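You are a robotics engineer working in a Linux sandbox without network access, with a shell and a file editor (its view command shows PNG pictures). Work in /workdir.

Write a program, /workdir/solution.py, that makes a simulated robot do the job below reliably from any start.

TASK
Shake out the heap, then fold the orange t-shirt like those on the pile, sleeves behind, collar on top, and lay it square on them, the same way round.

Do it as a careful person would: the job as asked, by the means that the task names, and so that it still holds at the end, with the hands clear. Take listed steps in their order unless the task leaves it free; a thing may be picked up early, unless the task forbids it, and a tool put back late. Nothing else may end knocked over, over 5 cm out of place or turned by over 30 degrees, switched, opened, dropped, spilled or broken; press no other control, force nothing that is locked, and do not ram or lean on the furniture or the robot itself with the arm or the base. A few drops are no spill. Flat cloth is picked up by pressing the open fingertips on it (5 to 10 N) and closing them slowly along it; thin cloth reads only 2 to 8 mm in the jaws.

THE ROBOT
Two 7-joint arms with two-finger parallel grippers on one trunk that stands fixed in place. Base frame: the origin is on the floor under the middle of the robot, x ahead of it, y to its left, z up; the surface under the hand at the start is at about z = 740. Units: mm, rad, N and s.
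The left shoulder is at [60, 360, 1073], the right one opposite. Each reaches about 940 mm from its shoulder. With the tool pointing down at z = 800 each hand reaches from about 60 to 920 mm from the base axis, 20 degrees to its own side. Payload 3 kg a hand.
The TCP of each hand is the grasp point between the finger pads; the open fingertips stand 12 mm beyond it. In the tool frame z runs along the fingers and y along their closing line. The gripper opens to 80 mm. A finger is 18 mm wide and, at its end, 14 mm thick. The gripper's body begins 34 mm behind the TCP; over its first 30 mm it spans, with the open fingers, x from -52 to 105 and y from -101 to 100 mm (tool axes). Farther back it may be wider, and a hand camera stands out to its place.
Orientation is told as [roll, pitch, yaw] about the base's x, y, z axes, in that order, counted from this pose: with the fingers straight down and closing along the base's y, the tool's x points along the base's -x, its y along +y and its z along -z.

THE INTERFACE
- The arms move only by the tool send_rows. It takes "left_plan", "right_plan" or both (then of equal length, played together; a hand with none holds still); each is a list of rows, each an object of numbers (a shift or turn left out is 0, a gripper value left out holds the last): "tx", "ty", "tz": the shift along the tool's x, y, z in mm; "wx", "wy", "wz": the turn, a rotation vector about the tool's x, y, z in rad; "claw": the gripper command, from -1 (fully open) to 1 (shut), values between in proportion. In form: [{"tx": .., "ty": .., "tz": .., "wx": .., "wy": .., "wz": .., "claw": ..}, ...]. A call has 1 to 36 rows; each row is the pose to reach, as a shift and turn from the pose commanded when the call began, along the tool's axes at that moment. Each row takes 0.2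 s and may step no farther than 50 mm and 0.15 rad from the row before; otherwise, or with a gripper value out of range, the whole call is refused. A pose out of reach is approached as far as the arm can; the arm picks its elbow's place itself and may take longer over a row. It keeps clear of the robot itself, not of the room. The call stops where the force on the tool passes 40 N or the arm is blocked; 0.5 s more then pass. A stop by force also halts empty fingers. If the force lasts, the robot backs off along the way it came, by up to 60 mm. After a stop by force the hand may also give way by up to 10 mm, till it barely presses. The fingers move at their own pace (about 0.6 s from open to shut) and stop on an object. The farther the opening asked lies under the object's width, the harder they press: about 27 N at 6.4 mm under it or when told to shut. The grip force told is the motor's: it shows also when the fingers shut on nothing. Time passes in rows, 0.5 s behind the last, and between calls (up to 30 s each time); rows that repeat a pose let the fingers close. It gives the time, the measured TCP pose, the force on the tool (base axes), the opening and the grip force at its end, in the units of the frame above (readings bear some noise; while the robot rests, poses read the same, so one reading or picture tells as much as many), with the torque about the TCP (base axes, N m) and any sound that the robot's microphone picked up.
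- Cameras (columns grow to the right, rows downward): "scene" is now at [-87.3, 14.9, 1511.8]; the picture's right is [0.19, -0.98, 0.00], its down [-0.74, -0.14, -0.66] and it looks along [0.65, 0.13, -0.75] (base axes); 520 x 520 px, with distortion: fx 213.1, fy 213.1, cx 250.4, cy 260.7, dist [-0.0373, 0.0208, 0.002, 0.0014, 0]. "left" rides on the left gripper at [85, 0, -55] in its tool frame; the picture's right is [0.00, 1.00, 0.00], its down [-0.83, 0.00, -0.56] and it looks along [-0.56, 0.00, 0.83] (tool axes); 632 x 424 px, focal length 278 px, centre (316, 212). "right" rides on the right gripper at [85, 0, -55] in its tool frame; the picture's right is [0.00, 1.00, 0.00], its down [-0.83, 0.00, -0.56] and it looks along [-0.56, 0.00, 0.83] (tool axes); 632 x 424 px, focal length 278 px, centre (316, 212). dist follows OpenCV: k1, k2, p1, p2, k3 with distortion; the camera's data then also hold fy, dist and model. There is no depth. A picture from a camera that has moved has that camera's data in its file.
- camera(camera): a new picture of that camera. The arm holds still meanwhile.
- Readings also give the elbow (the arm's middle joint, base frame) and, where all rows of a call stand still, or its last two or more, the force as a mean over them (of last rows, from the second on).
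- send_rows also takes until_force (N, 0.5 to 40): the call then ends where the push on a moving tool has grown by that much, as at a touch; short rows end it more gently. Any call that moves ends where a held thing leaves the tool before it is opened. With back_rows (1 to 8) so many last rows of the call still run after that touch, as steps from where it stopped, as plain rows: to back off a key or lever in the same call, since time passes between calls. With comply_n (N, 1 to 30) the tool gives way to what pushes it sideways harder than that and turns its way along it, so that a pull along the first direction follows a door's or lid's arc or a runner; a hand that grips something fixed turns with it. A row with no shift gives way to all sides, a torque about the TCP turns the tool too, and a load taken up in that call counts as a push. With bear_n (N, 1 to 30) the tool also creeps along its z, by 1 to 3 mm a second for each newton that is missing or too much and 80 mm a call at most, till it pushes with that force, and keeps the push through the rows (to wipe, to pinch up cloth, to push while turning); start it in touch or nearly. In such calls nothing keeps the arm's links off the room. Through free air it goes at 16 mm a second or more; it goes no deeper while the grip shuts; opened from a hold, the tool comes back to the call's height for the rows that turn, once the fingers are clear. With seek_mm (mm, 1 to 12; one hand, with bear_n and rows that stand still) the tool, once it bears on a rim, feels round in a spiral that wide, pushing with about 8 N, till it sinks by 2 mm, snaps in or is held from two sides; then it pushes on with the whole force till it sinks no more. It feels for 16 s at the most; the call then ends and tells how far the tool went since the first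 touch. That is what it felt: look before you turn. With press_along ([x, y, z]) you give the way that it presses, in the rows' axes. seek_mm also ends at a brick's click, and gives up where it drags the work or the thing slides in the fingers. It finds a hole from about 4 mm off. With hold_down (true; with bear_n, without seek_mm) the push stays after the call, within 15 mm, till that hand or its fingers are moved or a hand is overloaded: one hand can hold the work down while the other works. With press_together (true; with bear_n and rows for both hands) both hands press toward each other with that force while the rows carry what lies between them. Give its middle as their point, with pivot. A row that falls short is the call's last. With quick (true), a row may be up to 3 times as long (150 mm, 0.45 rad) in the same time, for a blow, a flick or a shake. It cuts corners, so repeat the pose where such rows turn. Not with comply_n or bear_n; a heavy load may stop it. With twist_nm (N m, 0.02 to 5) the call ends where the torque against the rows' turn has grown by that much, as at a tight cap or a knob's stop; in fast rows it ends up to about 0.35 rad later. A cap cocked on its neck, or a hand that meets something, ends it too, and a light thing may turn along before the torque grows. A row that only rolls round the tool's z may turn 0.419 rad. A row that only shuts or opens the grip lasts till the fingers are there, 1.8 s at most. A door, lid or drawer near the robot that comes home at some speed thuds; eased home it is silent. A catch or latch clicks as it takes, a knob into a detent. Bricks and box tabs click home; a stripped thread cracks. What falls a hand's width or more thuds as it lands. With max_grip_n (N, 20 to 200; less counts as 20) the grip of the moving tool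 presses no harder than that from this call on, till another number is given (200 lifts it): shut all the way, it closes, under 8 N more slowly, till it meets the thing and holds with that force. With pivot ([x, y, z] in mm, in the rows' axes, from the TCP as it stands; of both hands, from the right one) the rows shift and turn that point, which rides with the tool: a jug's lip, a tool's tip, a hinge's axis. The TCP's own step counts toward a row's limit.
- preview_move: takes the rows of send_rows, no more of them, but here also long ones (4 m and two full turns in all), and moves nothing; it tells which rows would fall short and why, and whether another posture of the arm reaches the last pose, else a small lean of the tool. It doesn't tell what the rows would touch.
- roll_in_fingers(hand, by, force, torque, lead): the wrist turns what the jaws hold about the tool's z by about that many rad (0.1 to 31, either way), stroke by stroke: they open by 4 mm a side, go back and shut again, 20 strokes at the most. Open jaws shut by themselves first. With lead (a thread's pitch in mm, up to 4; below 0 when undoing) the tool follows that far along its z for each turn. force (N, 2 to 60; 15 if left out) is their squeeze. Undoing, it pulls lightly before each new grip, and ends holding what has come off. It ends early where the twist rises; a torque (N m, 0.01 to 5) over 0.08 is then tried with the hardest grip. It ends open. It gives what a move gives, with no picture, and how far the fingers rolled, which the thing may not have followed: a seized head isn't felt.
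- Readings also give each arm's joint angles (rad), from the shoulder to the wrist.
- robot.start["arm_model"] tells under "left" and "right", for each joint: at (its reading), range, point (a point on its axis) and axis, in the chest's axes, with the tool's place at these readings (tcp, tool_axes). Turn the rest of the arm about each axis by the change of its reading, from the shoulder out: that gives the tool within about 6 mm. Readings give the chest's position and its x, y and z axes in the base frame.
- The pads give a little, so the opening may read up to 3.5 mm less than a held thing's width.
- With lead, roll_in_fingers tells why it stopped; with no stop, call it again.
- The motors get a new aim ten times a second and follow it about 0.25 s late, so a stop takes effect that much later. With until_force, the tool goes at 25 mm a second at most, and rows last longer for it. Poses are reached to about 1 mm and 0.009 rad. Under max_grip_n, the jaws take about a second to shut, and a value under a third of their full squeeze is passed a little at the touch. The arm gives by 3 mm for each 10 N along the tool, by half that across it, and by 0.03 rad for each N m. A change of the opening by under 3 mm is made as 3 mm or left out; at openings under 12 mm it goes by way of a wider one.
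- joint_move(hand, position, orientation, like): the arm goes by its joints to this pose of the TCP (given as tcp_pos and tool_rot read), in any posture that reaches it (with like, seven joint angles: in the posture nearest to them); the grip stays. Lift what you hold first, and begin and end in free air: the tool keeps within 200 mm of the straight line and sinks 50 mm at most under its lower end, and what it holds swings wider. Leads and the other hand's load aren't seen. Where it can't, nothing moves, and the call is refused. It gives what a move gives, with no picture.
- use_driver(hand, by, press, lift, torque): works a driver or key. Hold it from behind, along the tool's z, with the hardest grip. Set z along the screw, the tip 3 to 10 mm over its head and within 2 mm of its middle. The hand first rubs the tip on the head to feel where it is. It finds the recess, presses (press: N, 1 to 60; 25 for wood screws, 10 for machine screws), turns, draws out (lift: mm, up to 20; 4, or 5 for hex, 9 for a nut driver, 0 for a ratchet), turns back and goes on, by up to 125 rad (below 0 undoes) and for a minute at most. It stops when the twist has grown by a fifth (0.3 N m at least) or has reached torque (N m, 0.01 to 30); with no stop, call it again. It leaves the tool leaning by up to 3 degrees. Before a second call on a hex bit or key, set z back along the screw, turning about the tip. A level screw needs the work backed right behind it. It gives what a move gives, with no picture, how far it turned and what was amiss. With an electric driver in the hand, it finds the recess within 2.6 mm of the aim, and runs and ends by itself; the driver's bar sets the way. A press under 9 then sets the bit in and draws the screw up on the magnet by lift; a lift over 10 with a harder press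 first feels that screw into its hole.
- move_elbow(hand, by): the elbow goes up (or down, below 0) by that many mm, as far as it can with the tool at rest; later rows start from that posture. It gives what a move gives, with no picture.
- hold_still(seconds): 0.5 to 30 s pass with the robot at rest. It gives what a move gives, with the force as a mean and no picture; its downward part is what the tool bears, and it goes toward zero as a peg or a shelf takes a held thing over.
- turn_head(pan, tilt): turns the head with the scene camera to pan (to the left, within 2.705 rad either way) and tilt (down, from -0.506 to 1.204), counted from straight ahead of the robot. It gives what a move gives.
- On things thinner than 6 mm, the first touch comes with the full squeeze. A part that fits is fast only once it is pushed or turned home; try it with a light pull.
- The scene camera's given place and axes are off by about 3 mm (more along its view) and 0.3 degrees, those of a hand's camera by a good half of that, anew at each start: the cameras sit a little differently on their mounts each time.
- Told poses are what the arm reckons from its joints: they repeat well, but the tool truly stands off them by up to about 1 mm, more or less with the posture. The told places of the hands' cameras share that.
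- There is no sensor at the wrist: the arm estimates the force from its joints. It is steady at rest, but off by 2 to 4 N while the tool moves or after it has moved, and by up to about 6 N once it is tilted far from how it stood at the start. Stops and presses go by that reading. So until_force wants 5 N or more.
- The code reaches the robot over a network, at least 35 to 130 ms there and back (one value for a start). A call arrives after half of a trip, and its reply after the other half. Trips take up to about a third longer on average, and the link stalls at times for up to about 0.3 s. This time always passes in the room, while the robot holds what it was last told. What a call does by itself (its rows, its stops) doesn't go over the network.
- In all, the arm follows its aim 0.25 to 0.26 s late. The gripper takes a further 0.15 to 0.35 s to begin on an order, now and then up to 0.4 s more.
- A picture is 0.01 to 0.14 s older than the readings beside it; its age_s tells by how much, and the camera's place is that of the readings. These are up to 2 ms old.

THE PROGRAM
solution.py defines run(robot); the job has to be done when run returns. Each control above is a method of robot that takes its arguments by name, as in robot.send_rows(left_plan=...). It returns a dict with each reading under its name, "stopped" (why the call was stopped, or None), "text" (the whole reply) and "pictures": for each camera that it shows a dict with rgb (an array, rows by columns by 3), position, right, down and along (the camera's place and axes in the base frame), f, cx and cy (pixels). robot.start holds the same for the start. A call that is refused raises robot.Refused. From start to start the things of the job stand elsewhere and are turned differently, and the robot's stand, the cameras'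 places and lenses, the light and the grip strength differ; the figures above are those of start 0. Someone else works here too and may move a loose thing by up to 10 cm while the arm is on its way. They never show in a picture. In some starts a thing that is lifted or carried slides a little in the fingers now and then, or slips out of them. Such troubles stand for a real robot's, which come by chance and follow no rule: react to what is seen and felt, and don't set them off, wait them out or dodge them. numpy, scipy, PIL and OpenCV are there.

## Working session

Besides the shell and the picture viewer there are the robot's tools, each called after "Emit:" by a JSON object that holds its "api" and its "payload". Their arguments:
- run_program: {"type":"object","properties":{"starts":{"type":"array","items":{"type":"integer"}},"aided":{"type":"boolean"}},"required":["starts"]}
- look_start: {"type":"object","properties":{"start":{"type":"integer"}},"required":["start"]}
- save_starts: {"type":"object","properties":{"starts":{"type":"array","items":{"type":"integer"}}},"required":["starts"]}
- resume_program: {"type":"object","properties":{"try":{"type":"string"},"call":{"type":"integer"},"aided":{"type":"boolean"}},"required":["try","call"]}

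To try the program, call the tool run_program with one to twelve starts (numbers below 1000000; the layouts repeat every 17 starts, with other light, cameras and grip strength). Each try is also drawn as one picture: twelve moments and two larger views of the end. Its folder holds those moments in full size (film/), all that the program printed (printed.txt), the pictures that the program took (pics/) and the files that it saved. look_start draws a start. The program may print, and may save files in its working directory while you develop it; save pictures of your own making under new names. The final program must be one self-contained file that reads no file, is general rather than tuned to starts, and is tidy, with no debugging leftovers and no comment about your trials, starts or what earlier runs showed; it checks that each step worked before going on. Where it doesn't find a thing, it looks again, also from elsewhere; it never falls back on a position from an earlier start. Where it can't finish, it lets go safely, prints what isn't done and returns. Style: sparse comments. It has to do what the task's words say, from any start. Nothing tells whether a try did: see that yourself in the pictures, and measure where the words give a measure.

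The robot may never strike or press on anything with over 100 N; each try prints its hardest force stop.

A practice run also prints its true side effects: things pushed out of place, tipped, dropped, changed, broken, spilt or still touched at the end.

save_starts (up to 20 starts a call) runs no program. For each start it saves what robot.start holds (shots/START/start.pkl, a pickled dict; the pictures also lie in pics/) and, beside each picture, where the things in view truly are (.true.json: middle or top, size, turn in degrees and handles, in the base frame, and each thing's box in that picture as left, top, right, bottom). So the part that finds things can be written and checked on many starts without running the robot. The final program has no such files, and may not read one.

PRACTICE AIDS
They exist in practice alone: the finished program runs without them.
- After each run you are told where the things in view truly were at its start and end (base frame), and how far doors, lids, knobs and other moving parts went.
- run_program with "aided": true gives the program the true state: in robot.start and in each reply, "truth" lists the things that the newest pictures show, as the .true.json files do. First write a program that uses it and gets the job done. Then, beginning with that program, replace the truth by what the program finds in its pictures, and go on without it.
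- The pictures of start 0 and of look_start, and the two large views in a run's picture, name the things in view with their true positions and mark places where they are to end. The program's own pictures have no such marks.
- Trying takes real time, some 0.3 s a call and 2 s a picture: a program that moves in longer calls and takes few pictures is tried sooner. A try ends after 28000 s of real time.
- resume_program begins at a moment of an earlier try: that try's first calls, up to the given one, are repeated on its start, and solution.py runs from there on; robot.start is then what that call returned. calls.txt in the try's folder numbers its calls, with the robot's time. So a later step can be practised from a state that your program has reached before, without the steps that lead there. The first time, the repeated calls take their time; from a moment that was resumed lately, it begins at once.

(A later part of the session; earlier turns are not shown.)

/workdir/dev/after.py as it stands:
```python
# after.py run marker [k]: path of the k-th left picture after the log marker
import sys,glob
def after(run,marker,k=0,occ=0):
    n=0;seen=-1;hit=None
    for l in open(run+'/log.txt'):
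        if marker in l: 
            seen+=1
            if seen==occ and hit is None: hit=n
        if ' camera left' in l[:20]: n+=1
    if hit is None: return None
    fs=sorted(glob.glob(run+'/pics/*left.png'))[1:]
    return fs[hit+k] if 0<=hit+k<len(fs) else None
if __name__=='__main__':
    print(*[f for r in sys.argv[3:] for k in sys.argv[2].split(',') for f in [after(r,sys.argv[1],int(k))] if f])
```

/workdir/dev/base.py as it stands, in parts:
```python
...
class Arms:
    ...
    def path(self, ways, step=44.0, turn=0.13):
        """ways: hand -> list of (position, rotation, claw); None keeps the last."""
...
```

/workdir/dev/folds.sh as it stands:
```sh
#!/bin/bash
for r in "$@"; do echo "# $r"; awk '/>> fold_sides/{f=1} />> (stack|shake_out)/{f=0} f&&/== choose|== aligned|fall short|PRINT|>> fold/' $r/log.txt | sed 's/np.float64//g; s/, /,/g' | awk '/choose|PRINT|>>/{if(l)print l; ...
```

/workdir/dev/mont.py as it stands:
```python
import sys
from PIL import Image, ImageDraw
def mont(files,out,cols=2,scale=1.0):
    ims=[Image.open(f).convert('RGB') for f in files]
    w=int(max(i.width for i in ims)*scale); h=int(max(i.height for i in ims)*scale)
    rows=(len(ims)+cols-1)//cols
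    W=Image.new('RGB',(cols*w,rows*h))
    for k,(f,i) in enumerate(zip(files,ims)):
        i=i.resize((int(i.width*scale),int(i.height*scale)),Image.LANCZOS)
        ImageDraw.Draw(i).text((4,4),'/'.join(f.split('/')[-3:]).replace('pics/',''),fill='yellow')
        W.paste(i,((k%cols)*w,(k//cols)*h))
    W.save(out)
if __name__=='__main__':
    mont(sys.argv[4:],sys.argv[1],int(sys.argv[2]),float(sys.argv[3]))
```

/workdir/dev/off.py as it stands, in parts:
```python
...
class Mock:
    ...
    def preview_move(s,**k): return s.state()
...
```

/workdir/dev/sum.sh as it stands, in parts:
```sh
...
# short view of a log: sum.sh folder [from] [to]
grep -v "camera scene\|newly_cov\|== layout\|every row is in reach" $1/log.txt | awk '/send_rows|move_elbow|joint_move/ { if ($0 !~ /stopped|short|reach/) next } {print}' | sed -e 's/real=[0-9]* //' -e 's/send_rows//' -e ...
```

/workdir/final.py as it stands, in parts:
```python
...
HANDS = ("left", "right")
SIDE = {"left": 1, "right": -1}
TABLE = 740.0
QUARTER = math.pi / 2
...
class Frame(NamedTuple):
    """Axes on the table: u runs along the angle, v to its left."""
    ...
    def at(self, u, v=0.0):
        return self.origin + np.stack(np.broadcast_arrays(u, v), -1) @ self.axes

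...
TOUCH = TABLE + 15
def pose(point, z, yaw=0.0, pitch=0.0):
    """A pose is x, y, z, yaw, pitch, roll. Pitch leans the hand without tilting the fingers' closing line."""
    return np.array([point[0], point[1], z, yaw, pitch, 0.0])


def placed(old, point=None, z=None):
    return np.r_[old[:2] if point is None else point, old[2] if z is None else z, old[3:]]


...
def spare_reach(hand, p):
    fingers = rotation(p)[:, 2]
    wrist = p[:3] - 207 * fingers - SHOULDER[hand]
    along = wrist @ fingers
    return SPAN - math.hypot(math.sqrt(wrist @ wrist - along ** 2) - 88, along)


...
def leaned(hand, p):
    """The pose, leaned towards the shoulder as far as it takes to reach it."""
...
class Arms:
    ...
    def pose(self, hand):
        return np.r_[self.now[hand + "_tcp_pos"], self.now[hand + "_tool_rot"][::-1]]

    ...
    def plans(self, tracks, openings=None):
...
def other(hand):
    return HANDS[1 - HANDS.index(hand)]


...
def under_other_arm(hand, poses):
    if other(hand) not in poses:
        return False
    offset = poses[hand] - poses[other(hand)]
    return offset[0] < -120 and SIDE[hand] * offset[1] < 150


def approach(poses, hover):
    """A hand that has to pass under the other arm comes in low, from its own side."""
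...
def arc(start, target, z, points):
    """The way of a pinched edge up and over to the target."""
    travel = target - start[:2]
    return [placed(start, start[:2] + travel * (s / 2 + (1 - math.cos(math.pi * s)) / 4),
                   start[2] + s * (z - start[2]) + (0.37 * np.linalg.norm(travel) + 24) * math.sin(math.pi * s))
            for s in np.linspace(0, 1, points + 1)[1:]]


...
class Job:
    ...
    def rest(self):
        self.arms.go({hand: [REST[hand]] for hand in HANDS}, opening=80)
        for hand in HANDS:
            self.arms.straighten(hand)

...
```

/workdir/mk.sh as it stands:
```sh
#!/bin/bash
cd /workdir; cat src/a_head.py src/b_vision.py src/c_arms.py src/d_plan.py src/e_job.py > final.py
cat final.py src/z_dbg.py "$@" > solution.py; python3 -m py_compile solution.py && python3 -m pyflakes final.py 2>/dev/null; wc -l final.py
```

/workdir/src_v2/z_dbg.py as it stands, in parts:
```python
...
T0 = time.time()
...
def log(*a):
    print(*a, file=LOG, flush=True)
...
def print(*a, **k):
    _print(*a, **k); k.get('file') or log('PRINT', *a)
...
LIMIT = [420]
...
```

View /workdir/v/m.png

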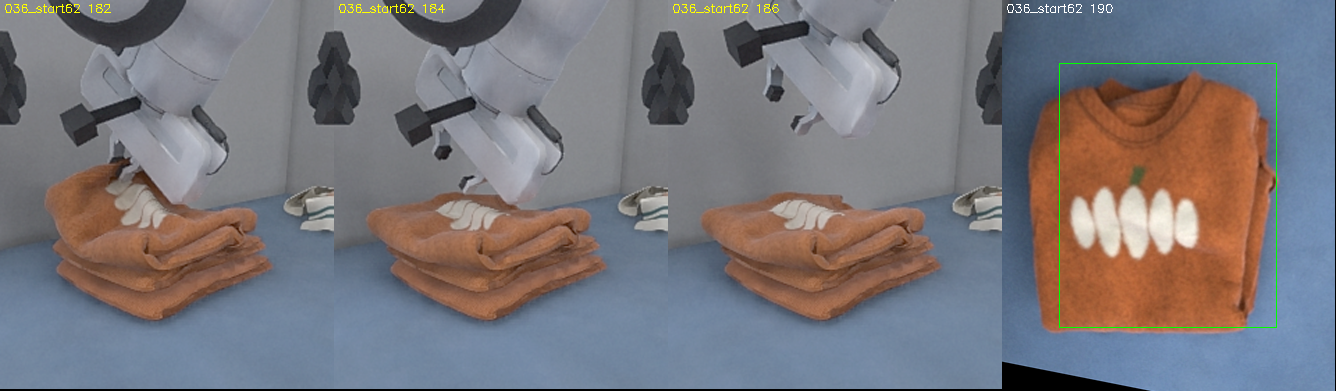

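View /workdir/v/n.png

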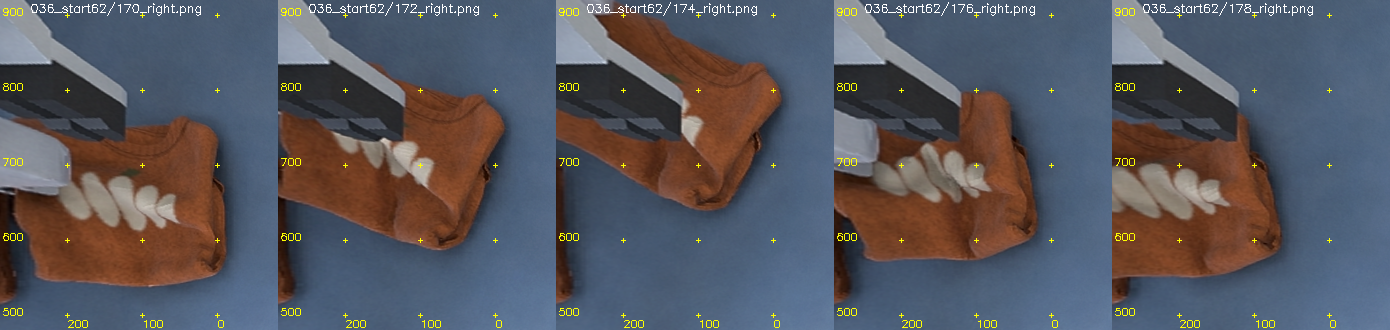

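```bash
cd /workdir; for r in runs/032_* runs/033_*; do n=${r##*start}; echo "$r L$((n%17)) $(grep '== layout' $r/log.txt | tail -1 | sed 's/np.float64//g' | cut -c10-60) ready: $(grep -B1 'lies_ready True' $r/log.txt | head -1 | sed 's/np.float64//g' | cut -c11-60) | $(grep -c 'spread_by_tips' $r/log.txt)t $(grep -c 'spread_by_hem' $r/log.txt)h | $(cat $r/printed.txt | grep -v offset | tr '\n' ';' | cut -c1-170)"; done; cat dev/o2.py | head -70
```

```text
runs/032_start51 L0  (([846, 40], 0.0), 'edge', 344.0, 'wall', 590.0) ready:  (([851, 39], (0.008)), 'ends', [-429, 0], {1: [16 | 1t 1h | done;
runs/032_start52 L1  (([807, 95], 0.0), 'edge', 256.0, 'wall', 642.0) ready:  (([805, 98], (0.01)), 'ends', [-419, 0], {1: [160 | 1t 1h | done;
runs/032_start53 L2  (([804, -85], 0.0), 'edge', 442.0, 'wall', 534.0) ready:  | 6t 3h | trying again: no cloth in the left hand;dev: time is up;
runs/032_start54 L3  (([809, -60], -0.1), 'edge', 342.0, 'wall', 538.0) ready:  (([791, -93], (0.004)), 'ends', [-422, 0], {1: [1 | 3t 5h | starting over: a side did not fold straight;trying again: a hand fell short of its goal;trying again: a hand fell short of its goal;trying again: a hand fell short of its
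runs/032_start55 L4  (([860, -10], 0.0), 'edge', 498.0, 'wall', 588.0) ready:  (([871, -18], (0.036)), 'ends', [-409, 0], {1: [1 | 5t 3h | starting over: a side did not fold straight;dev: time is up;
runs/032_start56 L5  (([758, 175], 0.0), 'edge', 396.0, 'wall', 916.0) ready:  (([757, 175], (-0.011)), 'ends', [-396, 0], {1: [ | 1t 1h | done;
runs/032_start57 L6  (([865, 0], 0.0), 'edge', 498.0, 'wall', 582.0) ready:  (([865, -11], (0.004)), 'ends', [-403, 0], {1: [1 | 2t 3h | starting over: the shirt cannot be reached where it lies;trying again: a hand fell short of its goal;starting over: a hand fell short of its goal;giving up: a hand fell s
runs/032_start58 L7  (([807, 5], 0.1), 'edge', 252.0, 'wall', 540.0) ready:  (([808, 4], (0.108)), 'ends', [-419, 0], {1: [163 | 1t 1h | done;
runs/032_start59 L8  (([861, 0], 0.0), 'edge', 444.0, 'wall', 582.0) ready:  (([863, -22], (-0.02)), 'ends', [-417, 0], {1: [1 | 6t 2h | starting over: a side did not fold straight;dev: time is up;
runs/032_start60 L9  (([856, 15], -0.1), 'edge', 494.0, 'wall', 582.0) ready:  (([862, 15], (-0.096)), 'ends', [-403, 0], {1: [1 | 1t 1h | done;
runs/032_start61 L10  (([841, -10], 0.0), 'edge', 394.0, 'wall', 534.0) ready:  (([841, -12], (-0.014)), 'ends', [-421, 0], {1: [ | 1t 1h | done;
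runs/032_start62 L11  (([793, 0], 0.0), 'edge', 346.0, 'wall', 578.0) ready:  (([794, -11], (-0.026)), 'ends', [-418, 0], {1: [ | 5t 1h | starting over: the shirt's front does not show on the pile;dev: time is up;
runs/033_start63 L12  (([799, -15], 0.0), 'edge', 342.0, 'wall', 596.0) ready:  (([802, -17], (-0.011)), 'ends', [-427, 0], {1: [ | 1t 1h | done;
runs/033_start64 L13  (([776, -90], 0.0), 'edge', 344.0, 'wall', 534.0) ready:  (([781, -102], (0.01)), 'ends', [-412, 0], {1: [1 | 4t 2h | starting over: a side did not fold straight;dev: time is up;
runs/033_start65 L14  (([834, 15], 0.0), 'edge', 392.0, 'wall', 640.0) ready:  (([839, 16], (-0.011)), 'ends', [-423, 0], {1: [1 | 1t 1h | done;
runs/033_start66 L15  (([846, -45], 0.0), 'edge', 494.0, 'wall', 592.0) ready:  | 3t 3h | dev: time is up;
runs/033_start67 L16  (([855, 10], 0.1), 'edge', 348.0, 'wall', 538.0) ready:  (([862, 10], (0.102)), 'ends', [-423, 0], {1: [16 | 13t 1h | starting over: the shirt cannot be reached where it lies;trying again: a hand fell short of its goal;trying again: a hand fell short of its goal;trying again: a hand fell
runs/033_start70 L2  (([805, -85], 0.0), 'edge', 448.0, 'wall', 532.0) ready:  (([829, -74], (0.013)), 'ends', [-417, 0], {1: [1 | 4t 2h | starting over: a side did not fold straight;trying again: no cloth in the right hand;dev: time is up;
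runs/033_start71 L3  (([853, -5], 0.1), 'edge', 346.0, 'wall', 542.0) ready:  (([859, -4], (0.108)), 'ends', [-428, 0], {1: [16 | 13t 1h | starting over: the shirt cannot be reached where it lies;trying again: a hand fell short of its goal;trying again: a hand fell short of its goal;trying again: a hand fell
runs/033_start72 L4  (([858, -10], 0.0), 'edge', 496.0, 'wall', 590.0) ready:  (([853, -23], (-0.001)), 'ends', [-390, 0], {1: [ | 5t 2h | starting over: a side did not fold straight;dev: time is up;
runs/033_start74 L6  (([863, 0], 0.0), 'edge', 496.0, 'wall', 588.0) ready:  (([869, -4], (0.002)), 'ends', [-410, 0], {1: [15 | 4t 1h | trying again: stopped in row 11 (left hand): the force on the tool passed its limit at 54 N (the readings are from after the stop) (hand on the other arm); the commanded 
runs/033_start76 L8  (([856, -20], 0.0), 'edge', 444.0, 'wall', 578.0) ready:  (([862, -21], (-0.013)), 'ends', [-419, 0], {1: [ | 4t 2h | starting over: a side did not fold straight;dev: time is up;
runs/033_start78 L10  (([841, -25], 0.0), 'edge', 394.0, 'wall', 538.0) ready:  (([847, -29], (-0.023)), 'ends', [-428, 0], {1: [ | 1t 1h | done;
runs/033_start79 L11  (([779, 40], 0.0), 'edge', 342.0, 'wall', 590.0) ready:  (([776, 38], (-0.017)), 'ends', [-420, 0], {1: [1 | 2t 2h | starting over: the shirt's front does not show on the pile;dev: time is up;
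from off import *
A='/workdir/runs/027_start37/pics/%s_left.png'; B='/workdir/runs/030_start37/pics/%s_left.png'; C='/workdir/runs/027_start34/pics/%s_left.png'
def flow(run,seq,pile,f):
    job,m,_=job_for(run); st=[0]; m.pics['left']=load(pile)
    def look(p,h,z):
        Job.look(job,p,h,z)
        return View(load(pile if h==400 else seq[min(st[0],len(seq)-1)]),z)
    job.look=look; job.survey=lambda:None
    def rel(*a,**k): Job.release(job,*a,**k); st[0]+=1; print('released',np.round(job.last_held).tolist())
    job.release=rel
    try: f(job)
    except Setback as e: print('SETBACK',e)
    print(job.to_do,m.n)
flow('027_start37',[A%'016',A%'039',A%'061',B%'095',B%'114',B%'152'],A%'011',lambda j:j.do())
def g(j):
    s=j.shirt(); j.turn_over(s,s.hems()[0]); s=j.shirt(); j.spread_by_hem(s,s.hems()[0]); j.fetch(j.shirt()); j.fetch_from_pile(); j.let_go()
flow('027_start34',[C%'114',C%'293',C%'037'],C%'012',g)
```

```bash
cd /workdir; for n in 74 76 72; do echo "--- $n"; sed -n '/>> fold_sides/,/PRINT/p' runs/033_start$n/log.txt | grep -E "preview|choose|PRINT|>>" | sed -e 's/, /,/g' | cut -c1-230 | head -16; done
cat > dev/v.py <<'EOF'
LIMIT[0] = 2000
def main(robot):
    job = Job(robot); arms = job.arms; job.rest()
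    def pv(poses, later):
        ways = {h: w + [poses[h]] + later[h] for h, w in approach(poses, TABLE + 110).items()}
        ways = {h: [placed(p, z=p[2] + 15 * under_other_arm(h, poses)) for p in w] for h, w in ways.items()}
        rows = arms.plans({hand: [leaned(hand, p) for p in way] for hand, way in ways.items()})
        t = robot.preview_move(**rows)['text']
        return None if 'fall short' not in t else t[:150].replace('\n', '|')
    part = int(round(robot.start['left_tcp_pos'][0] * 10)) % 1000
    log('part', part)
    for y0 in (-70, -25, 20, 65):
        for x in (780, 810, 835, 860, 880):
            f = Frame(np.array([x, y0], float), 0.0)
            for d, pitch in ((0, -0.3), (0, -0.45), (0.2, -0.45), (0.4, -0.45), (0.4, -0.6)):
                poses = {h: pose(f.at(-18, SIDE[h] * 68), TOUCH, -SIDE[h] * (QUARTER - d), pitch) for h in HANDS}
                sp = [round(spare_reach(h, p)) for h, p in poses.items()]
                if min(sp) < -12: continue
                r = pv(poses, {h: arc(p, p[:2] - (350, 0), TABLE + 38, 8) for h, p in poses.items()})
                log('half', x, y0, d, pitch, sp, r or 'OK')
                if not r: break
            for side in (1, -1):
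                own = HANDS[side < 0]
                for ph, ps in ((-0.15, 0), (0, -0.3), (-0.15, -0.3), (0, -0.42), (-0.3, -0.42)):
                    poses = {own: pose(f.at(-27, side * 152), TOUCH, 0, ph), other(own): pose(f.at(-325, side * 182), TOUCH, 0, ps)}
                    sp = [round(spare_reach(h, p)) for h, p in poses.items()]
                    if min(sp) < -5: continue
                    r = pv(poses, {own: arc(poses[own], f.at(-27, side * 55), TABLE + 26, 6), other(own): arc(poses[other(own)], f.at(-325, side * 25), TABLE + 40, 6)})
                    log('side', side, x, y0, ph, ps, sp, r or 'OK')
                    if not r: break
    log('real', time.time() - T0)
EOF
./mk.sh dev/v.py
```

```text
--- 74
>> fold_sides
   preview {'l': [0.01,-0.3],'r': [0.01,-0.3]} every row is in reach
== choose {'left': ([840,147],[0.01,-0.3],73),'right': ([536,196],[0.01,-0.3],40)}
   preview {'r': [0.03,-0.3],'l': [-0.5,-0.3]} left hand would fall short: row 2,3,4,5,6,7 (row 2: the arm would meet the other arm; short by 18.0 mm and 0.0 rad; another posture of the arm reaches the last pose)
   preview {'r': [0.03,-0.3],'l': [-0.5,-0.42]} every row is in reach
== choose {'right': ([847,-155],[0.03,-0.3],73),'left': ([545,-188],[-0.5,-0.42],32)}
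>> fold_in_half
   preview {'l': [-0.88,-0.42],'r': [0.8,-0.42]} every row is in reach
== choose {'left': ([854,69],[-0.88,-0.42],32),'right': ([857,-61],[0.8,-0.42],32)}
PRINT trying again: stopped in row 11 (left hand): the force on the tool passed its limit at 54 N (the readings are from after the stop) (hand on the other arm); the commanded pose is now the measured one
--- 76
>> fold_sides
   preview {'l': [-0.03,-0.15],'r': [-0.03,-0.3]} every row is in reach
== choose {'left': ([839,135],[-0.03,-0.15],24),'right': ([536,158],[-0.03,-0.3],73)}
   preview {'r': [-0.01,-0.15],'l': [0.52,-0.3]} left hand would fall short: row 2 (row 2: the arm would meet the other arm; short by 55.0 mm and 0.0 rad; another posture of the arm reaches the last pose)
   preview {'r': [-0.01,-0.15],'l': [-0.81,-0.3]} every row is in reach
== choose {'right': ([839,-175],[-0.01,-0.15],62),'left': ([535,-186],[-0.81,-0.3],27)}
PRINT starting over: a side did not fold straight
--- 72
>> fold_sides
   preview {'l': [0.01,-0.15],'r': [0.01,-0.3]} every row is in reach
== choose {'left': ([825,131],[0.01,-0.15],35),'right': ([521,184],[0.01,-0.3],73)}
   preview {'r': [0.01,-0.15],'l': [-0.26,-0.3]} every row is in reach
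== choose {'right': ([827,-177],[0.01,-0.15],66),'left': ([524,-198],[-0.26,-0.3],23)}
PRINT starting over: a side did not fold straight
1131 final.py
```

Emit:
{"api": "run_program", "payload": {"starts": [0]}}

```text
start 0: the program ran to its end; ended at 16 s after 95 calls; force stops 0; side effects: none; picture: runs/037_start0/film.png
truly, at the start (base frame, mm): orange t-shirt middle [534.0, 140.0, 772.0], its own corners (two of the hem, then the upper outer ends) [[456.0, 155.0, 741.0], [528.0, 145.0, 741.0], [558.0, 33.0, 741.0], [499.0, 228.0, 741.0]], the middle of its top edge [610.0, 98.0, 745.0], 21% lying open; folded orange t-shirt middle [546.0, 414.0, 771.0], turned -113.0 degrees; folded orange t-shirt middle [541.0, 412.0, 750.0], turned -116.0 degrees; honey jar middle [411.0, -295.0, 777.0], turned 0.0 degrees; jam jar middle [411.0, -371.0, 777.0], turned 0.0 degrees; gift crate middle [610.0, -485.0, 763.0], turned -90.0 degrees
truly, at the end (base frame, mm): orange t-shirt middle [534.0, 140.0, 772.0], its own corners (two of the hem, then the upper outer ends) [[456.0, 155.0, 741.0], [528.0, 145.0, 741.0], [558.0, 33.0, 741.0], [499.0, 228.0, 741.0]], the middle of its top edge [610.0, 98.0, 745.0], 21% lying open; jam jar middle [411.0, -371.0, 777.0], turned 0.0 degrees; honey jar middle [411.0, -295.0, 777.0], turned 0.0 degrees; folded orange t-shirt middle [546.0, 414.0, 771.0], turned -113.0 degrees; pillar candle middle [411.0, -447.0, 781.0], turned 0.0 degrees; folded orange t-shirt middle [541.0, 412.0, 750.0], turned -116.0 degrees; tea tin middle [411.0, -523.0, 780.0], turned 0.0 degrees; gift crate middle [610.0, -485.0, 763.0], turned -90.0 degrees; cinnamon tin middle [411.0, -599.0, 782.0], turned 0.0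 degrees
```

```bash
cd /workdir; grep -E "^half|^side|real " runs/037_start0/log.txt | sed -e 's/hand would fall short//' -e 's/the arm would //' -e 's/; another.*//' -e 's/, /,/g' | sort -s -k1,1 | cut -c1-120
```

```text
half 780 -70 0 -0.3 [23,67] OK
half 810 -70 0 -0.3 [-4,39] OK
half 835 -70 0.2 -0.45 [-6,32] OK
half 860 -70 0.4 -0.6 [-7,30] OK
half 780 -25 0 -0.3 [40,56] OK
half 810 -25 0 -0.3 [12,28] OK
half 835 -25 0 -0.3 [-11,4] OK
half 860 -25 0.4 -0.45 [-3,11] OK
half 880 -25 0.4 -0.6 [-12,1] OK
half 780 20 0 -0.3 [54,42] OK
half 810 20 0 -0.3 [26,14] OK
half 835 20 0 -0.3 [3,-9] OK
half 860 20 0.4 -0.45 [10,-2] OK
half 880 20 0.4 -0.6 [0,-10] OK
half 780 65 0 -0.3 [66,25] OK
half 810 65 0 -0.3 [38,-2] OK
half 835 65 0.2 -0.45 [31,-4] OK
half 860 65 0.4 -0.6 [29,-6] OK
real 115.07005286216736
side 1 780 -70 -0.15 0 [69,173] OK
side -1 780 -70 -0.15 0 [109,62] left : row 2,4,5,6,7 (row 2: meet the other arm; short by 84.0 mm and 0.0 rad
side -1 780 -70 0 -0.3 [84,88] OK
side 1 810 -70 -0.15 0 [41,154] OK
side -1 810 -70 -0.15 0 [81,46] left : row 2,4,5,6,7 (row 2: meet the other arm; short by 108.0 mm and 0.0 rad
side -1 810 -70 0 -0.3 [55,73] OK
side 1 835 -70 -0.15 0 [19,137] OK
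side -1 835 -70 -0.15 0 [57,31] left : row 2 (row 2: meet the other arm; short by 113.0 mm and 0.0 rad
side -1 835 -70 0 -0.3 [30,60] OK
side 1 860 -70 -0.15 0 [-4,120] left : row 3,4 (row 3: meet the other arm; short by 18.0 mm and 0.017 rad
side 1 860 -70 -0.15 -0.3 [-4,154] OK
side -1 860 -70 -0.15 0 [32,16] left : row 2,3 (row 2: meet the other arm; short by 121.0 mm and 0.0 rad
side -1 860 -70 0 -0.3 [6,46] left : row 2,4,5,6 (row 2: meet the other arm; short by 24.0 mm and 0.0 rad
side -1 860 -70 -0.15 -0.3 [32,46] left : row 2,5,6 (row 2: meet the other arm; short by 13.0 mm and 0.0 rad
side -1 860 -70 0 -0.42 [6,55] left : row 2,4,5,6 (row 2: meet the other arm; short by 54.0 mm and 0.0 rad
side -1 860 -70 -0.3 -0.42 [55,55] OK
side 1 880 -70 -0.3 -0.42 [-1,151] OK
side -1 880 -70 -0.15 0 [13,4] left : row 2,3 (row 2: meet the other arm; short by 35.0 mm and 0.0 rad
side -1 880 -70 -0.15 -0.3 [13,35] left : row 2 (row 2: meet the other arm; short by 48.0 mm and 0.0 rad
side -1 880 -70 -0.3 -0.42 [36,44] left : row 2,5,6 (row 2: meet the other arm; short by 13.0 mm and 0.0 rad
side 1 780 -25 -0.15 0 [85,139] OK
side -1 780 -25 -0.15 0 [99,99] left : row 2,4,5,6,7 (row 2: meet the other arm; short by 68.0 mm and 0.0 rad
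side -1 780 -25 0 -0.3 [74,126] OK
side 1 810 -25 -0.15 0 [57,120] OK
side -1 810 -25 -0.15 0 [71,82] left : row 2 (row 2: meet the other arm; short by 92.0 mm and 0.0 rad
side -1 810 -25 0 -0.3 [45,110] OK
side 1 835 -25 -0.15 0 [33,104] left : row 6,7,8,9 (row 6: joint 1,2 at its end (1 is at the shoulder); short by 20.0 mm
side 1 835 -25 0 -0.3 [8,136] OK
side -1 835 -25 -0.15 0 [47,67] right : row 8,9 (row 8: joint 1,2 at its end (1 is at the shoulder); short by 9.0 mm and
side -1 835 -25 0 -0.3 [21,96] OK
side 1 860 -25 -0.15 0 [10,88] left : row 3 (row 3: meet the other arm; short by 25.0 mm and 0.0 rad
side 1 860 -25 -0.15 -0.3 [10,120] OK
side -1 860 -25 -0.15 0 [23,51] left : row 2,3 (row 2: meet the other arm; short by 108.0 mm and 0.0 rad
side -1 860 -25 0 -0.3 [-3,82] left : row 2,4,5 (row 2: meet the other arm; short by 30.0 mm and 0.0 rad
side -1 860 -25 -0.15 -0.3 [23,82] left : row 2,5 (row 2: meet the other arm; short by 21.0 mm and 0.0 rad
side -1 860 -25 0 -0.42 [-3,91] left : row 2,5 (row 2: meet the other arm; short by 24.0 mm and 0.0 rad
side -1 860 -25 -0.3 -0.42 [45,91] OK
side 1 880 -25 -0.3 -0.42 [13,118] OK
side -1 880 -25 -0.15 0 [4,38] left : row 2 (row 2: meet the other arm; short by 101.0 mm and 0.0 rad
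side -1 880 -25 -0.15 -0.3 [4,70] left : row 2 (row 2: meet the other arm; short by 36.0 mm and 0.0 rad
side -1 880 -25 -0.3 -0.42 [26,80] left : row 2 (row 2: meet the other arm; short by 11.0 mm and 0.0 rad
side 1 780 20 -0.15 0 [98,103] OK
side -1 780 20 -0.15 0 [86,135] left : row 2 (row 2: meet the other arm; short by 69.0 mm and 0.0 rad
side -1 780 20 0 -0.3 [61,163] OK
side 1 810 20 -0.15 0 [69,85] OK
side -1 810 20 -0.15 0 [58,116] left : row 2 (row 2: meet the other arm; short by 79.0 mm and 0.0 rad
side -1 810 20 0 -0.3 [33,146] OK
side 1 835 20 -0.15 0 [46,70] left : row 8,9 (row 8: joint 1,2 at its end (1 is at the shoulder); short by 15.0 mm and 0
side 1 835 20 0 -0.3 [20,100] OK
side -1 835 20 -0.15 0 [35,101] right : row 6,7,8,9 (row 6: joint 1,2 at its end (1 is at the shoulder); short by 12.0 m
side -1 835 20 0 -0.3 [9,132] OK
side 1 860 20 -0.15 0 [22,55] left : row 3,6,7,8,9 (row 3: meet the other arm; short by 71.0 mm and 0.0 rad
side 1 860 20 0 -0.3 [-4,86] OK
side -1 860 20 -0.15 0 [11,84] left : row 2,3 (row 2: meet the other arm; short by 52.0 mm and 0.0 rad
side -1 860 20 -0.15 -0.3 [11,117] left : row 2 (row 2: meet the other arm; short by 10.0 mm and 0.0 rad
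side -1 860 20 -0.3 -0.42 [33,126] OK
side 1 880 20 -0.15 0 [3,42] left : row 3 (row 3: meet the other arm; short by 37.0 mm and 0.0 rad
side 1 880 20 -0.15 -0.3 [3,74] OK
side -1 880 20 -0.3 -0.42 [15,114] OK
side 1 780 65 -0.15 0 [108,66] OK
side -1 780 65 -0.15 0 [71,169] left : row 2 (row 2: meet the other arm; short by 57.0 mm and 0.0 rad
side -1 780 65 0 -0.3 [46,199] OK
side 1 810 65 -0.15 0 [80,50] OK
side -1 810 65 -0.15 0 [43,150] left : row 2,3 (row 2: meet the other arm; short by 68.0 mm and 0.0 rad
side -1 810 65 0 -0.3 [18,181] OK
side 1 835 65 -0.15 0 [56,35] OK
side -1 835 65 -0.15 0 [20,133] left : row 2,3 (row 2: meet the other arm; short by 74.0 mm and 0.0 rad
side -1 835 65 0 -0.3 [-5,166] OK
side 1 860 65 -0.15 0 [32,20] left : row 3,8,9 (row 3: meet the other arm; short by 58.0 mm and 0.0 rad
side 1 860 65 0 -0.3 [5,50] OK
side -1 860 65 -0.15 0 [-3,116] left : row 2,3 (row 2: meet the other arm; short by 46.0 mm and 0.0 rad
side -1 860 65 -0.15 -0.3 [-3,150] left : row 6 (row 6: meet the other arm; short by 26.0 mm and 0.0 rad
side -1 860 65 -0.3 -0.42 [19,160] OK
side 1 880 65 -0.15 0 [12,8] left : row 3,6,7,8,9 (row 3: meet the other arm; short by 56.0 mm and 0.0 rad
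side 1 880 65 -0.15 -0.3 [12,39] OK
side -1 880 65 -0.3 -0.42 [1,147] left : row 5,8 (row 5: meet the other arm; short by 29.0 mm and 0.0 rad
```

```bash
cd /workdir; grep -n -B9 -m1 "fell short" runs/033_start67/log.txt | sed -e 's/, /,/g' -e 's/real=[0-9]*//' | cut -c1-330; echo; for n in 033_start66 032_start53; do grep -E "^>>|lies_ready|== hems|PRINT|camera left" runs/$n/log.txt | sed -e 's/np.float64//g' -e 's/, /,/g' -e 's/own.*neck/neck/' | uniq -f1 | cut -c1-110 | tr '\n' '|'; echo; echo; done
python3 dev/tv.py v/n.png 4 0.48 300,1050,-350,370 $(for i in 0 1 2; do python3 -c "
import sys; sys.path.insert(0,'dev')
from after import after
for m in ('spread_by_tips','spread_by_hem'):
    print(after('runs/033_start66',m,0,$i) or '', after('runs/032_start53',m,0,$i) or '')"; done | tr ' ' '\n' | grep png | sort -u)
```

```text
162-94 camera left own [[866,51,766],[858,-17,773],[576,-72,759],[564,10,751]] neck [453,-40,742] open 0.51 top 781.0
163-95 camera scene own [[866,51,766],[858,-17,773],[576,-72,759],[564,10,751]] neck [453,-40,742] open 0.51 top 781.0
164-== hems (0,[])
165->> spread_by_tips
166-== layout (([855,10],0.1),'edge',348.0,'wall',538.0)
167-== layout (([855,10],0.1),'edge',348.0,'wall',538.0)
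168-   preview {'l': [-2.74,0.42],'r': [0.14,0.0]} every row is in reach
169-== choose {'left': ([848,77],[-2.74,0.42],91),'right': ([471,-84],[0.14,0.0],20)}
170-96 send_rows  t=188.5  l:[666,12,1148] y-0.67 p0.21 w44.8 g0 Fz-0 Ey210 q0.2 r:[447,-274,1062] y0.04 p0.00 w45.0 g0 Fz-1 Ey-360 q0.1  left hand out of reach,approached as far as the arm can: row 6 (row 6: the arm is stretched; short by 6.0 mm and 0.052 rad)
171:PRINT trying again: a hand fell short of its goal

>> survey|2 camera left neck [796,121,745] open 0.2 top 851.0|>> shake_out|12 camera left neck [796,121,745] open 0.2 top 851.0|== hems (0,[])|>> spread_by_tips|34 camera left neck [689,-73,768] open 0.5 top 799.0|== hems (10,[([643,122],(1.92)),([641,121],(1.955)),([645,123],(1.885))])|>> spread_by_hem|55 camera left neck [638,-225,742] open 0.77 top 774.0|== hems (10,[([719,132],(1.361)),([717,133],(1.396)),([722,132],(1.326))])|>> spread_by_tips|74 camera left neck [556,-249,741] open 0.58 top 773.0|== hems (4,[([682,105],(1.152)),([680,107],(1.187)),([679,107],(1.222))])|>> spread_by_hem|93 camera left neck [477,-19,685] open 0.81 top 762.0|== hems (6,[([846,-38],(0.0)),([846,-37],(0.035)),([846,-41],(-0.035))])|>> turn_over|113 camera left neck [663,-274,742] open 0.88 top 769.0|== hems (7,[([640,150],(1.641)),([638,150],(1.676)),([643,151],(1.606))])|>> spread_by_hem|134 camera left neck [467,-34,700] open 0.83 top 784.0|== hems (9,[([843,-55],(-0.035)),([843,-52],(0.0)),([843,-57],(-0.07))])|== lies_ready False|>> spread_by_tips|PRINT dev: time is up|

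>> survey|2 camera left neck [759,75,745] open 0.2 top 851.0|>> shake_out|12 camera left neck [759,75,745] open 0.2 top 851.0|== hems (0,[])|>> spread_by_tips|32 camera left neck [577,-497,790] open 0.17 top 870.0|== hems (1,[([650,-461],(-0.035))])|== lies_ready False|>> spread_by_hem|>> fetch|>> trail|51 camera left neck [581,-190,742] open 0.32 top 808.0|== hems (0,[])|>> spread_by_tips|69 camera left neck [604,-265,742] open 0.5 top 796.0|== hems (0,[])|>> spread_by_tips|PRINT trying again: no cloth in the left hand|>> let_go|82 camera left neck [606,-267,742] open 0.5 top 794.0|== hems (0,[])|>> spread_by_tips|100 camera left neck [492,-298,742] open 0.37 top 774.0|== hems (0,[])|>> spread_by_tips|118 camera left neck [618,-249,742] open 0.51 top 779.0|== hems (0,[])|>> spread_by_tips|137 camera left neck [474,-176,750] open 0.78 top 792.0|== hems (5,[([799,-72],(0.105)),([799,-75],(0.07)),([799,-79],(0.035))])|>> spread_by_hem|155 camera left neck [437,-171,742] open 0.83 top 773.0|== hems (7,[([809,-93],(0.035)),([808,-96],(0.0)),([809,-90],(0.07))])|>> turn_over|174 camera left neck [705,-263,742] open 0.8 top 769.0|== hems (5,[([615,-268],(-1.536)),([612,-270],(-1.571)),([618,-267],(-1.501))])|>> spread_by_hem|PRINT dev: time is up|
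```

View /workdir/v/n.png

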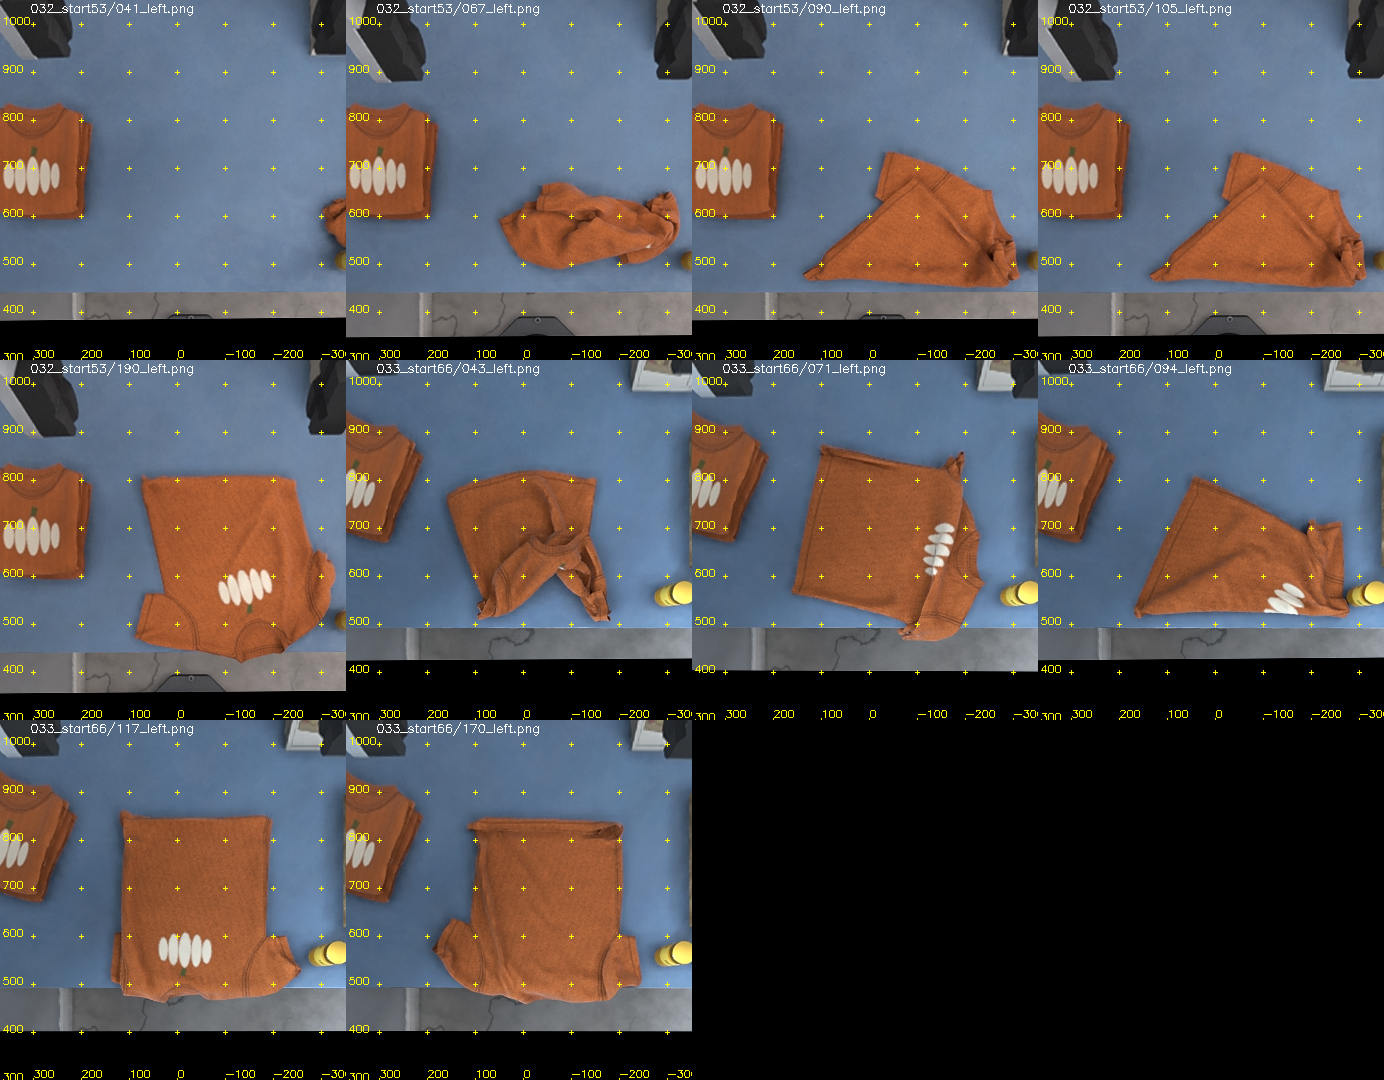

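```bash
cd /workdir; sed -n '/>> spread_by_tips/,/>> spread_by_hem/p' runs/032_start53/log.txt | head -36 | sed -e 's/, /,/g' -e 's/real=[0-9]*//' -e 's/ Ey[^ ]* q[^ ]*//g' -e 's/np.float64//g' | cut -c1-200; grep -h "side effects" -r runs/032_start53/*.txt | head -2; ls runs/032_start53/film | head -20; python3 dev/mont.py v/m.png 3 0.85 $(ls runs/032_start53/pics/*scene.png | sed -n '2,4p')
```

```text
>> spread_by_tips
   preview {'l': [-1.68,0.0],'r': [2.26,0.0]} every row is in reach
== choose {'left': ([605,156],[-1.68,0.0],22),'right': ([732,3],[2.26,0.0],106)}
== layout (([804,-85],0.0),'edge',442.0,'wall',534.0)
16 send_rows  t=24.1  l:[605,155,890] y-1.68 p0.00 w44.9 g0 Fz-1 r:[733,1,890] y2.26 p0.01 w44.9 g0 Fz-1 
17 camera scene own [[595,75,741],[666,91,741],[733,-4,741],[610,159,741]] neck [759,75,745] open 0.2 top 851.0
== newly_covered 0
18 send_rows  t=26.0  l:[605,156,790] y-1.68 p0.00 w44.9 g0 Fz-0 r:[733,3,790] y2.27 p-0.00 w44.9 g0 Fz-1 
19 send_rows {'until_force': 9.0} t=27.8  l:[605,156,760] y-1.68 p0.00 w44.9 g0 Fz1 r:[732,3,760] y2.27 p-0.00 w44.9 g0 Fz0 
20 send_rows {'bear_n': 7.0} t=29.1  l:[605,156,758] y-1.68 p0.00 w44.9 g0 Fz4 r:[733,3,755] y2.27 p0.00 w44.9 g0 Fz5 
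21 send_rows {'bear_n': 7.0,'max_grip_n': 60} t=33.5  l:[606,155,758] y-1.68 p-0.01 w8.2 g1 Fz3 r:[734,3,756] y2.27 p0.00 w5.8 g11 Fz-0 stopped in row 5 (left hand): the held thing left the tool; the 
22 send_rows  t=37.1  l:[573,14,1253] y-1.87 p0.00 w7.5 g1 Fz-1 r:[573,-185,1254] y1.57 p-0.00 w7.8 g1 Fz-1 
23 send_rows {'until_force': 5} t=45.0  l:[572,120,1255] y-1.87 p-0.00 w7.1 g0 Fz0 r:[573,-289,1255] y1.57 p0.00 w7.5 g0 Fz-2 
24 send_rows {'quick': True} t=48.2  l:[571,120,1255] y-1.87 p0.00 w7.1 g0 Fz2 r:[571,-290,1255] y1.57 p0.00 w7.5 g0 Fz0 
== layout (([804,-85],0.0),'edge',442.0,'wall',534.0)
25 send_rows  t=53.2  l:[494,107,795] y-1.87 p0.00 w7.1 g0 Fz1 r:[493,-274,795] y1.57 p0.00 w7.5 g0 Fz-1 
26 send_rows  t=54.5  l:[494,107,795] y-1.87 p0.00 w40.5 g0 Fz1 r:[494,-274,795] y1.57 p0.00 w40.5 g0 Fz-1 
27 send_rows  t=55.7  l:[494,107,858] y-1.87 p0.00 w40.5 g0 Fz-0 r:[494,-274,858] y1.57 p0.00 w40.5 g0 Fz-2 
28 send_rows  t=57.2  l:[494,106,940] y-1.87 p0.00 w79.9 g0 Fz1 r:[495,-275,940] y1.57 p0.00 w79.9 g0 Fz-1 
29 send_rows  t=60.9  l:[480,300,1059] y0.00 p0.00 w79.9 g0 Fz0 r:[441,-340,1080] y-0.00 p0.00 w79.9 g0 Fz-1 
30 joint_move {'hand': 'left'} t=62.0  l:[480,300,1060] y-0.00 p0.00 w79.9 g0 Fz0 r:[441,-340,1080] y0.00 p0.00 w79.9 g0 Fz-2 
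31 send_rows  t=65.2  l:[596,-39,1190] y0.01 p0.20 w79.9 g0 Fz-1 r:[440,-341,1080] y0.00 p0.00 w79.9 g0 Fz-0 
32 camera left own [[567,-377,742],[530,-432,808],[603,-523,785],[613,-335,741]] neck [577,-497,790] open 0.17 top 870.0
33 send_rows  t=67.0  l:[566,-40,1206] y-0.00 p0.25 w79.9 g0 Fz0 r:[440,-339,1080] y0.00 p0.00 w79.9 g0 Fz-0 
34 camera left own [[567,-377,742],[530,-432,808],[603,-523,785],[613,-335,741]] neck [577,-497,790] open 0.17 top 870.0
35 camera scene own [[567,-377,742],[530,-432,808],[603,-523,785],[613,-335,741]] neck [577,-497,790] open 0.17 top 870.0
== hems (1,[([650,-461],(-0.035))])
== aligned (([647,-409],(0.739)),'ends',[-210,7],{1: [123,119,107,79,87,86,64,13,-3,-39,0,0,0,0,0,0,0,0,0,0],-1: [39,58,86,114,122,121,118,112,93,87,0,0,0,0,0,0,0,0,0,0]})
== lies_ready False
>> spread_by_hem
>> spread_by_tips
   preview {'l': [-1.58,0.0],'r': [1.56,0.42]} every row is in reach
== choose {'left': ([583,27],[-1.58,0.0],50),'right': ([579,-297],[1.56,0.42],12)}
== layout (([804,-85],0.0),'edge',442.0,'wall',534.0)
53 send_rows  t=118.0  l:[583,26,890] y-1.59 p-0.00 w44.9 g0 Fz1 r:[579,-297,890] y1.55 p0.42 w44.9 g0 Fz-1 
54 camera scene own [[656,-49,747],[597,54,749],[595,-1,750],[640,-288,741]] neck [581,-190,742] open 0.32 top 808.0
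00_0s.png
01_18s.png
02_61s.png
03_76s.png
04_111s.png
05_139s.png
06_182s.png
07_220s.png
08_264s.png
09_313s.png
10_390s.png
11_421s.png
```

View /workdir/v/m.png

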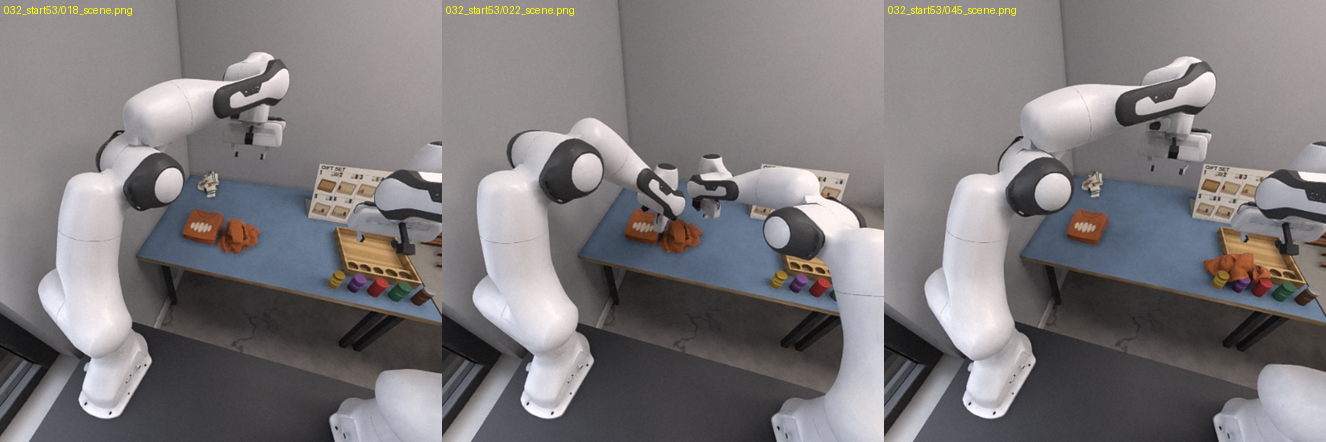

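```bash
cd /workdir; cat > dev/lays.py <<'EOF'
# pictures after each lay by the hem, with what came next
import sys,glob,re
for run in sys.argv[1:]:
    fs=sorted(glob.glob(run+'/pics/*left.png'))[1:]; n=0; state=None; ready=None
    for l in open(run+'/log.txt'):
        if ' camera left' in l[:20]: n+=1
        if 'lies_ready' in l: ready=l.split()[-1]
        if l.startswith('>>'):
            name=l.split()[1]
            if state=='spread_by_hem' and name not in('let_go','fetch'): print(fs[n-1],name,ready)
            state=name; ready=None
EOF
python3 dev/lays.py runs/032_* runs/033_* > /tmp/l.txt; awk '{print $2,$3}' /tmp/l.txt | sort | uniq -c; python3 dev/tv.py v/n.png 5 0.42 330,950,-330,330 $(grep -v "fold_sides\|turn_over" /tmp/l.txt | cut -d' ' -f1)
```

```text
     23 fold_sides True
      8 spread_by_tips False
      2 spread_by_tips None
      2 turn_over None
```

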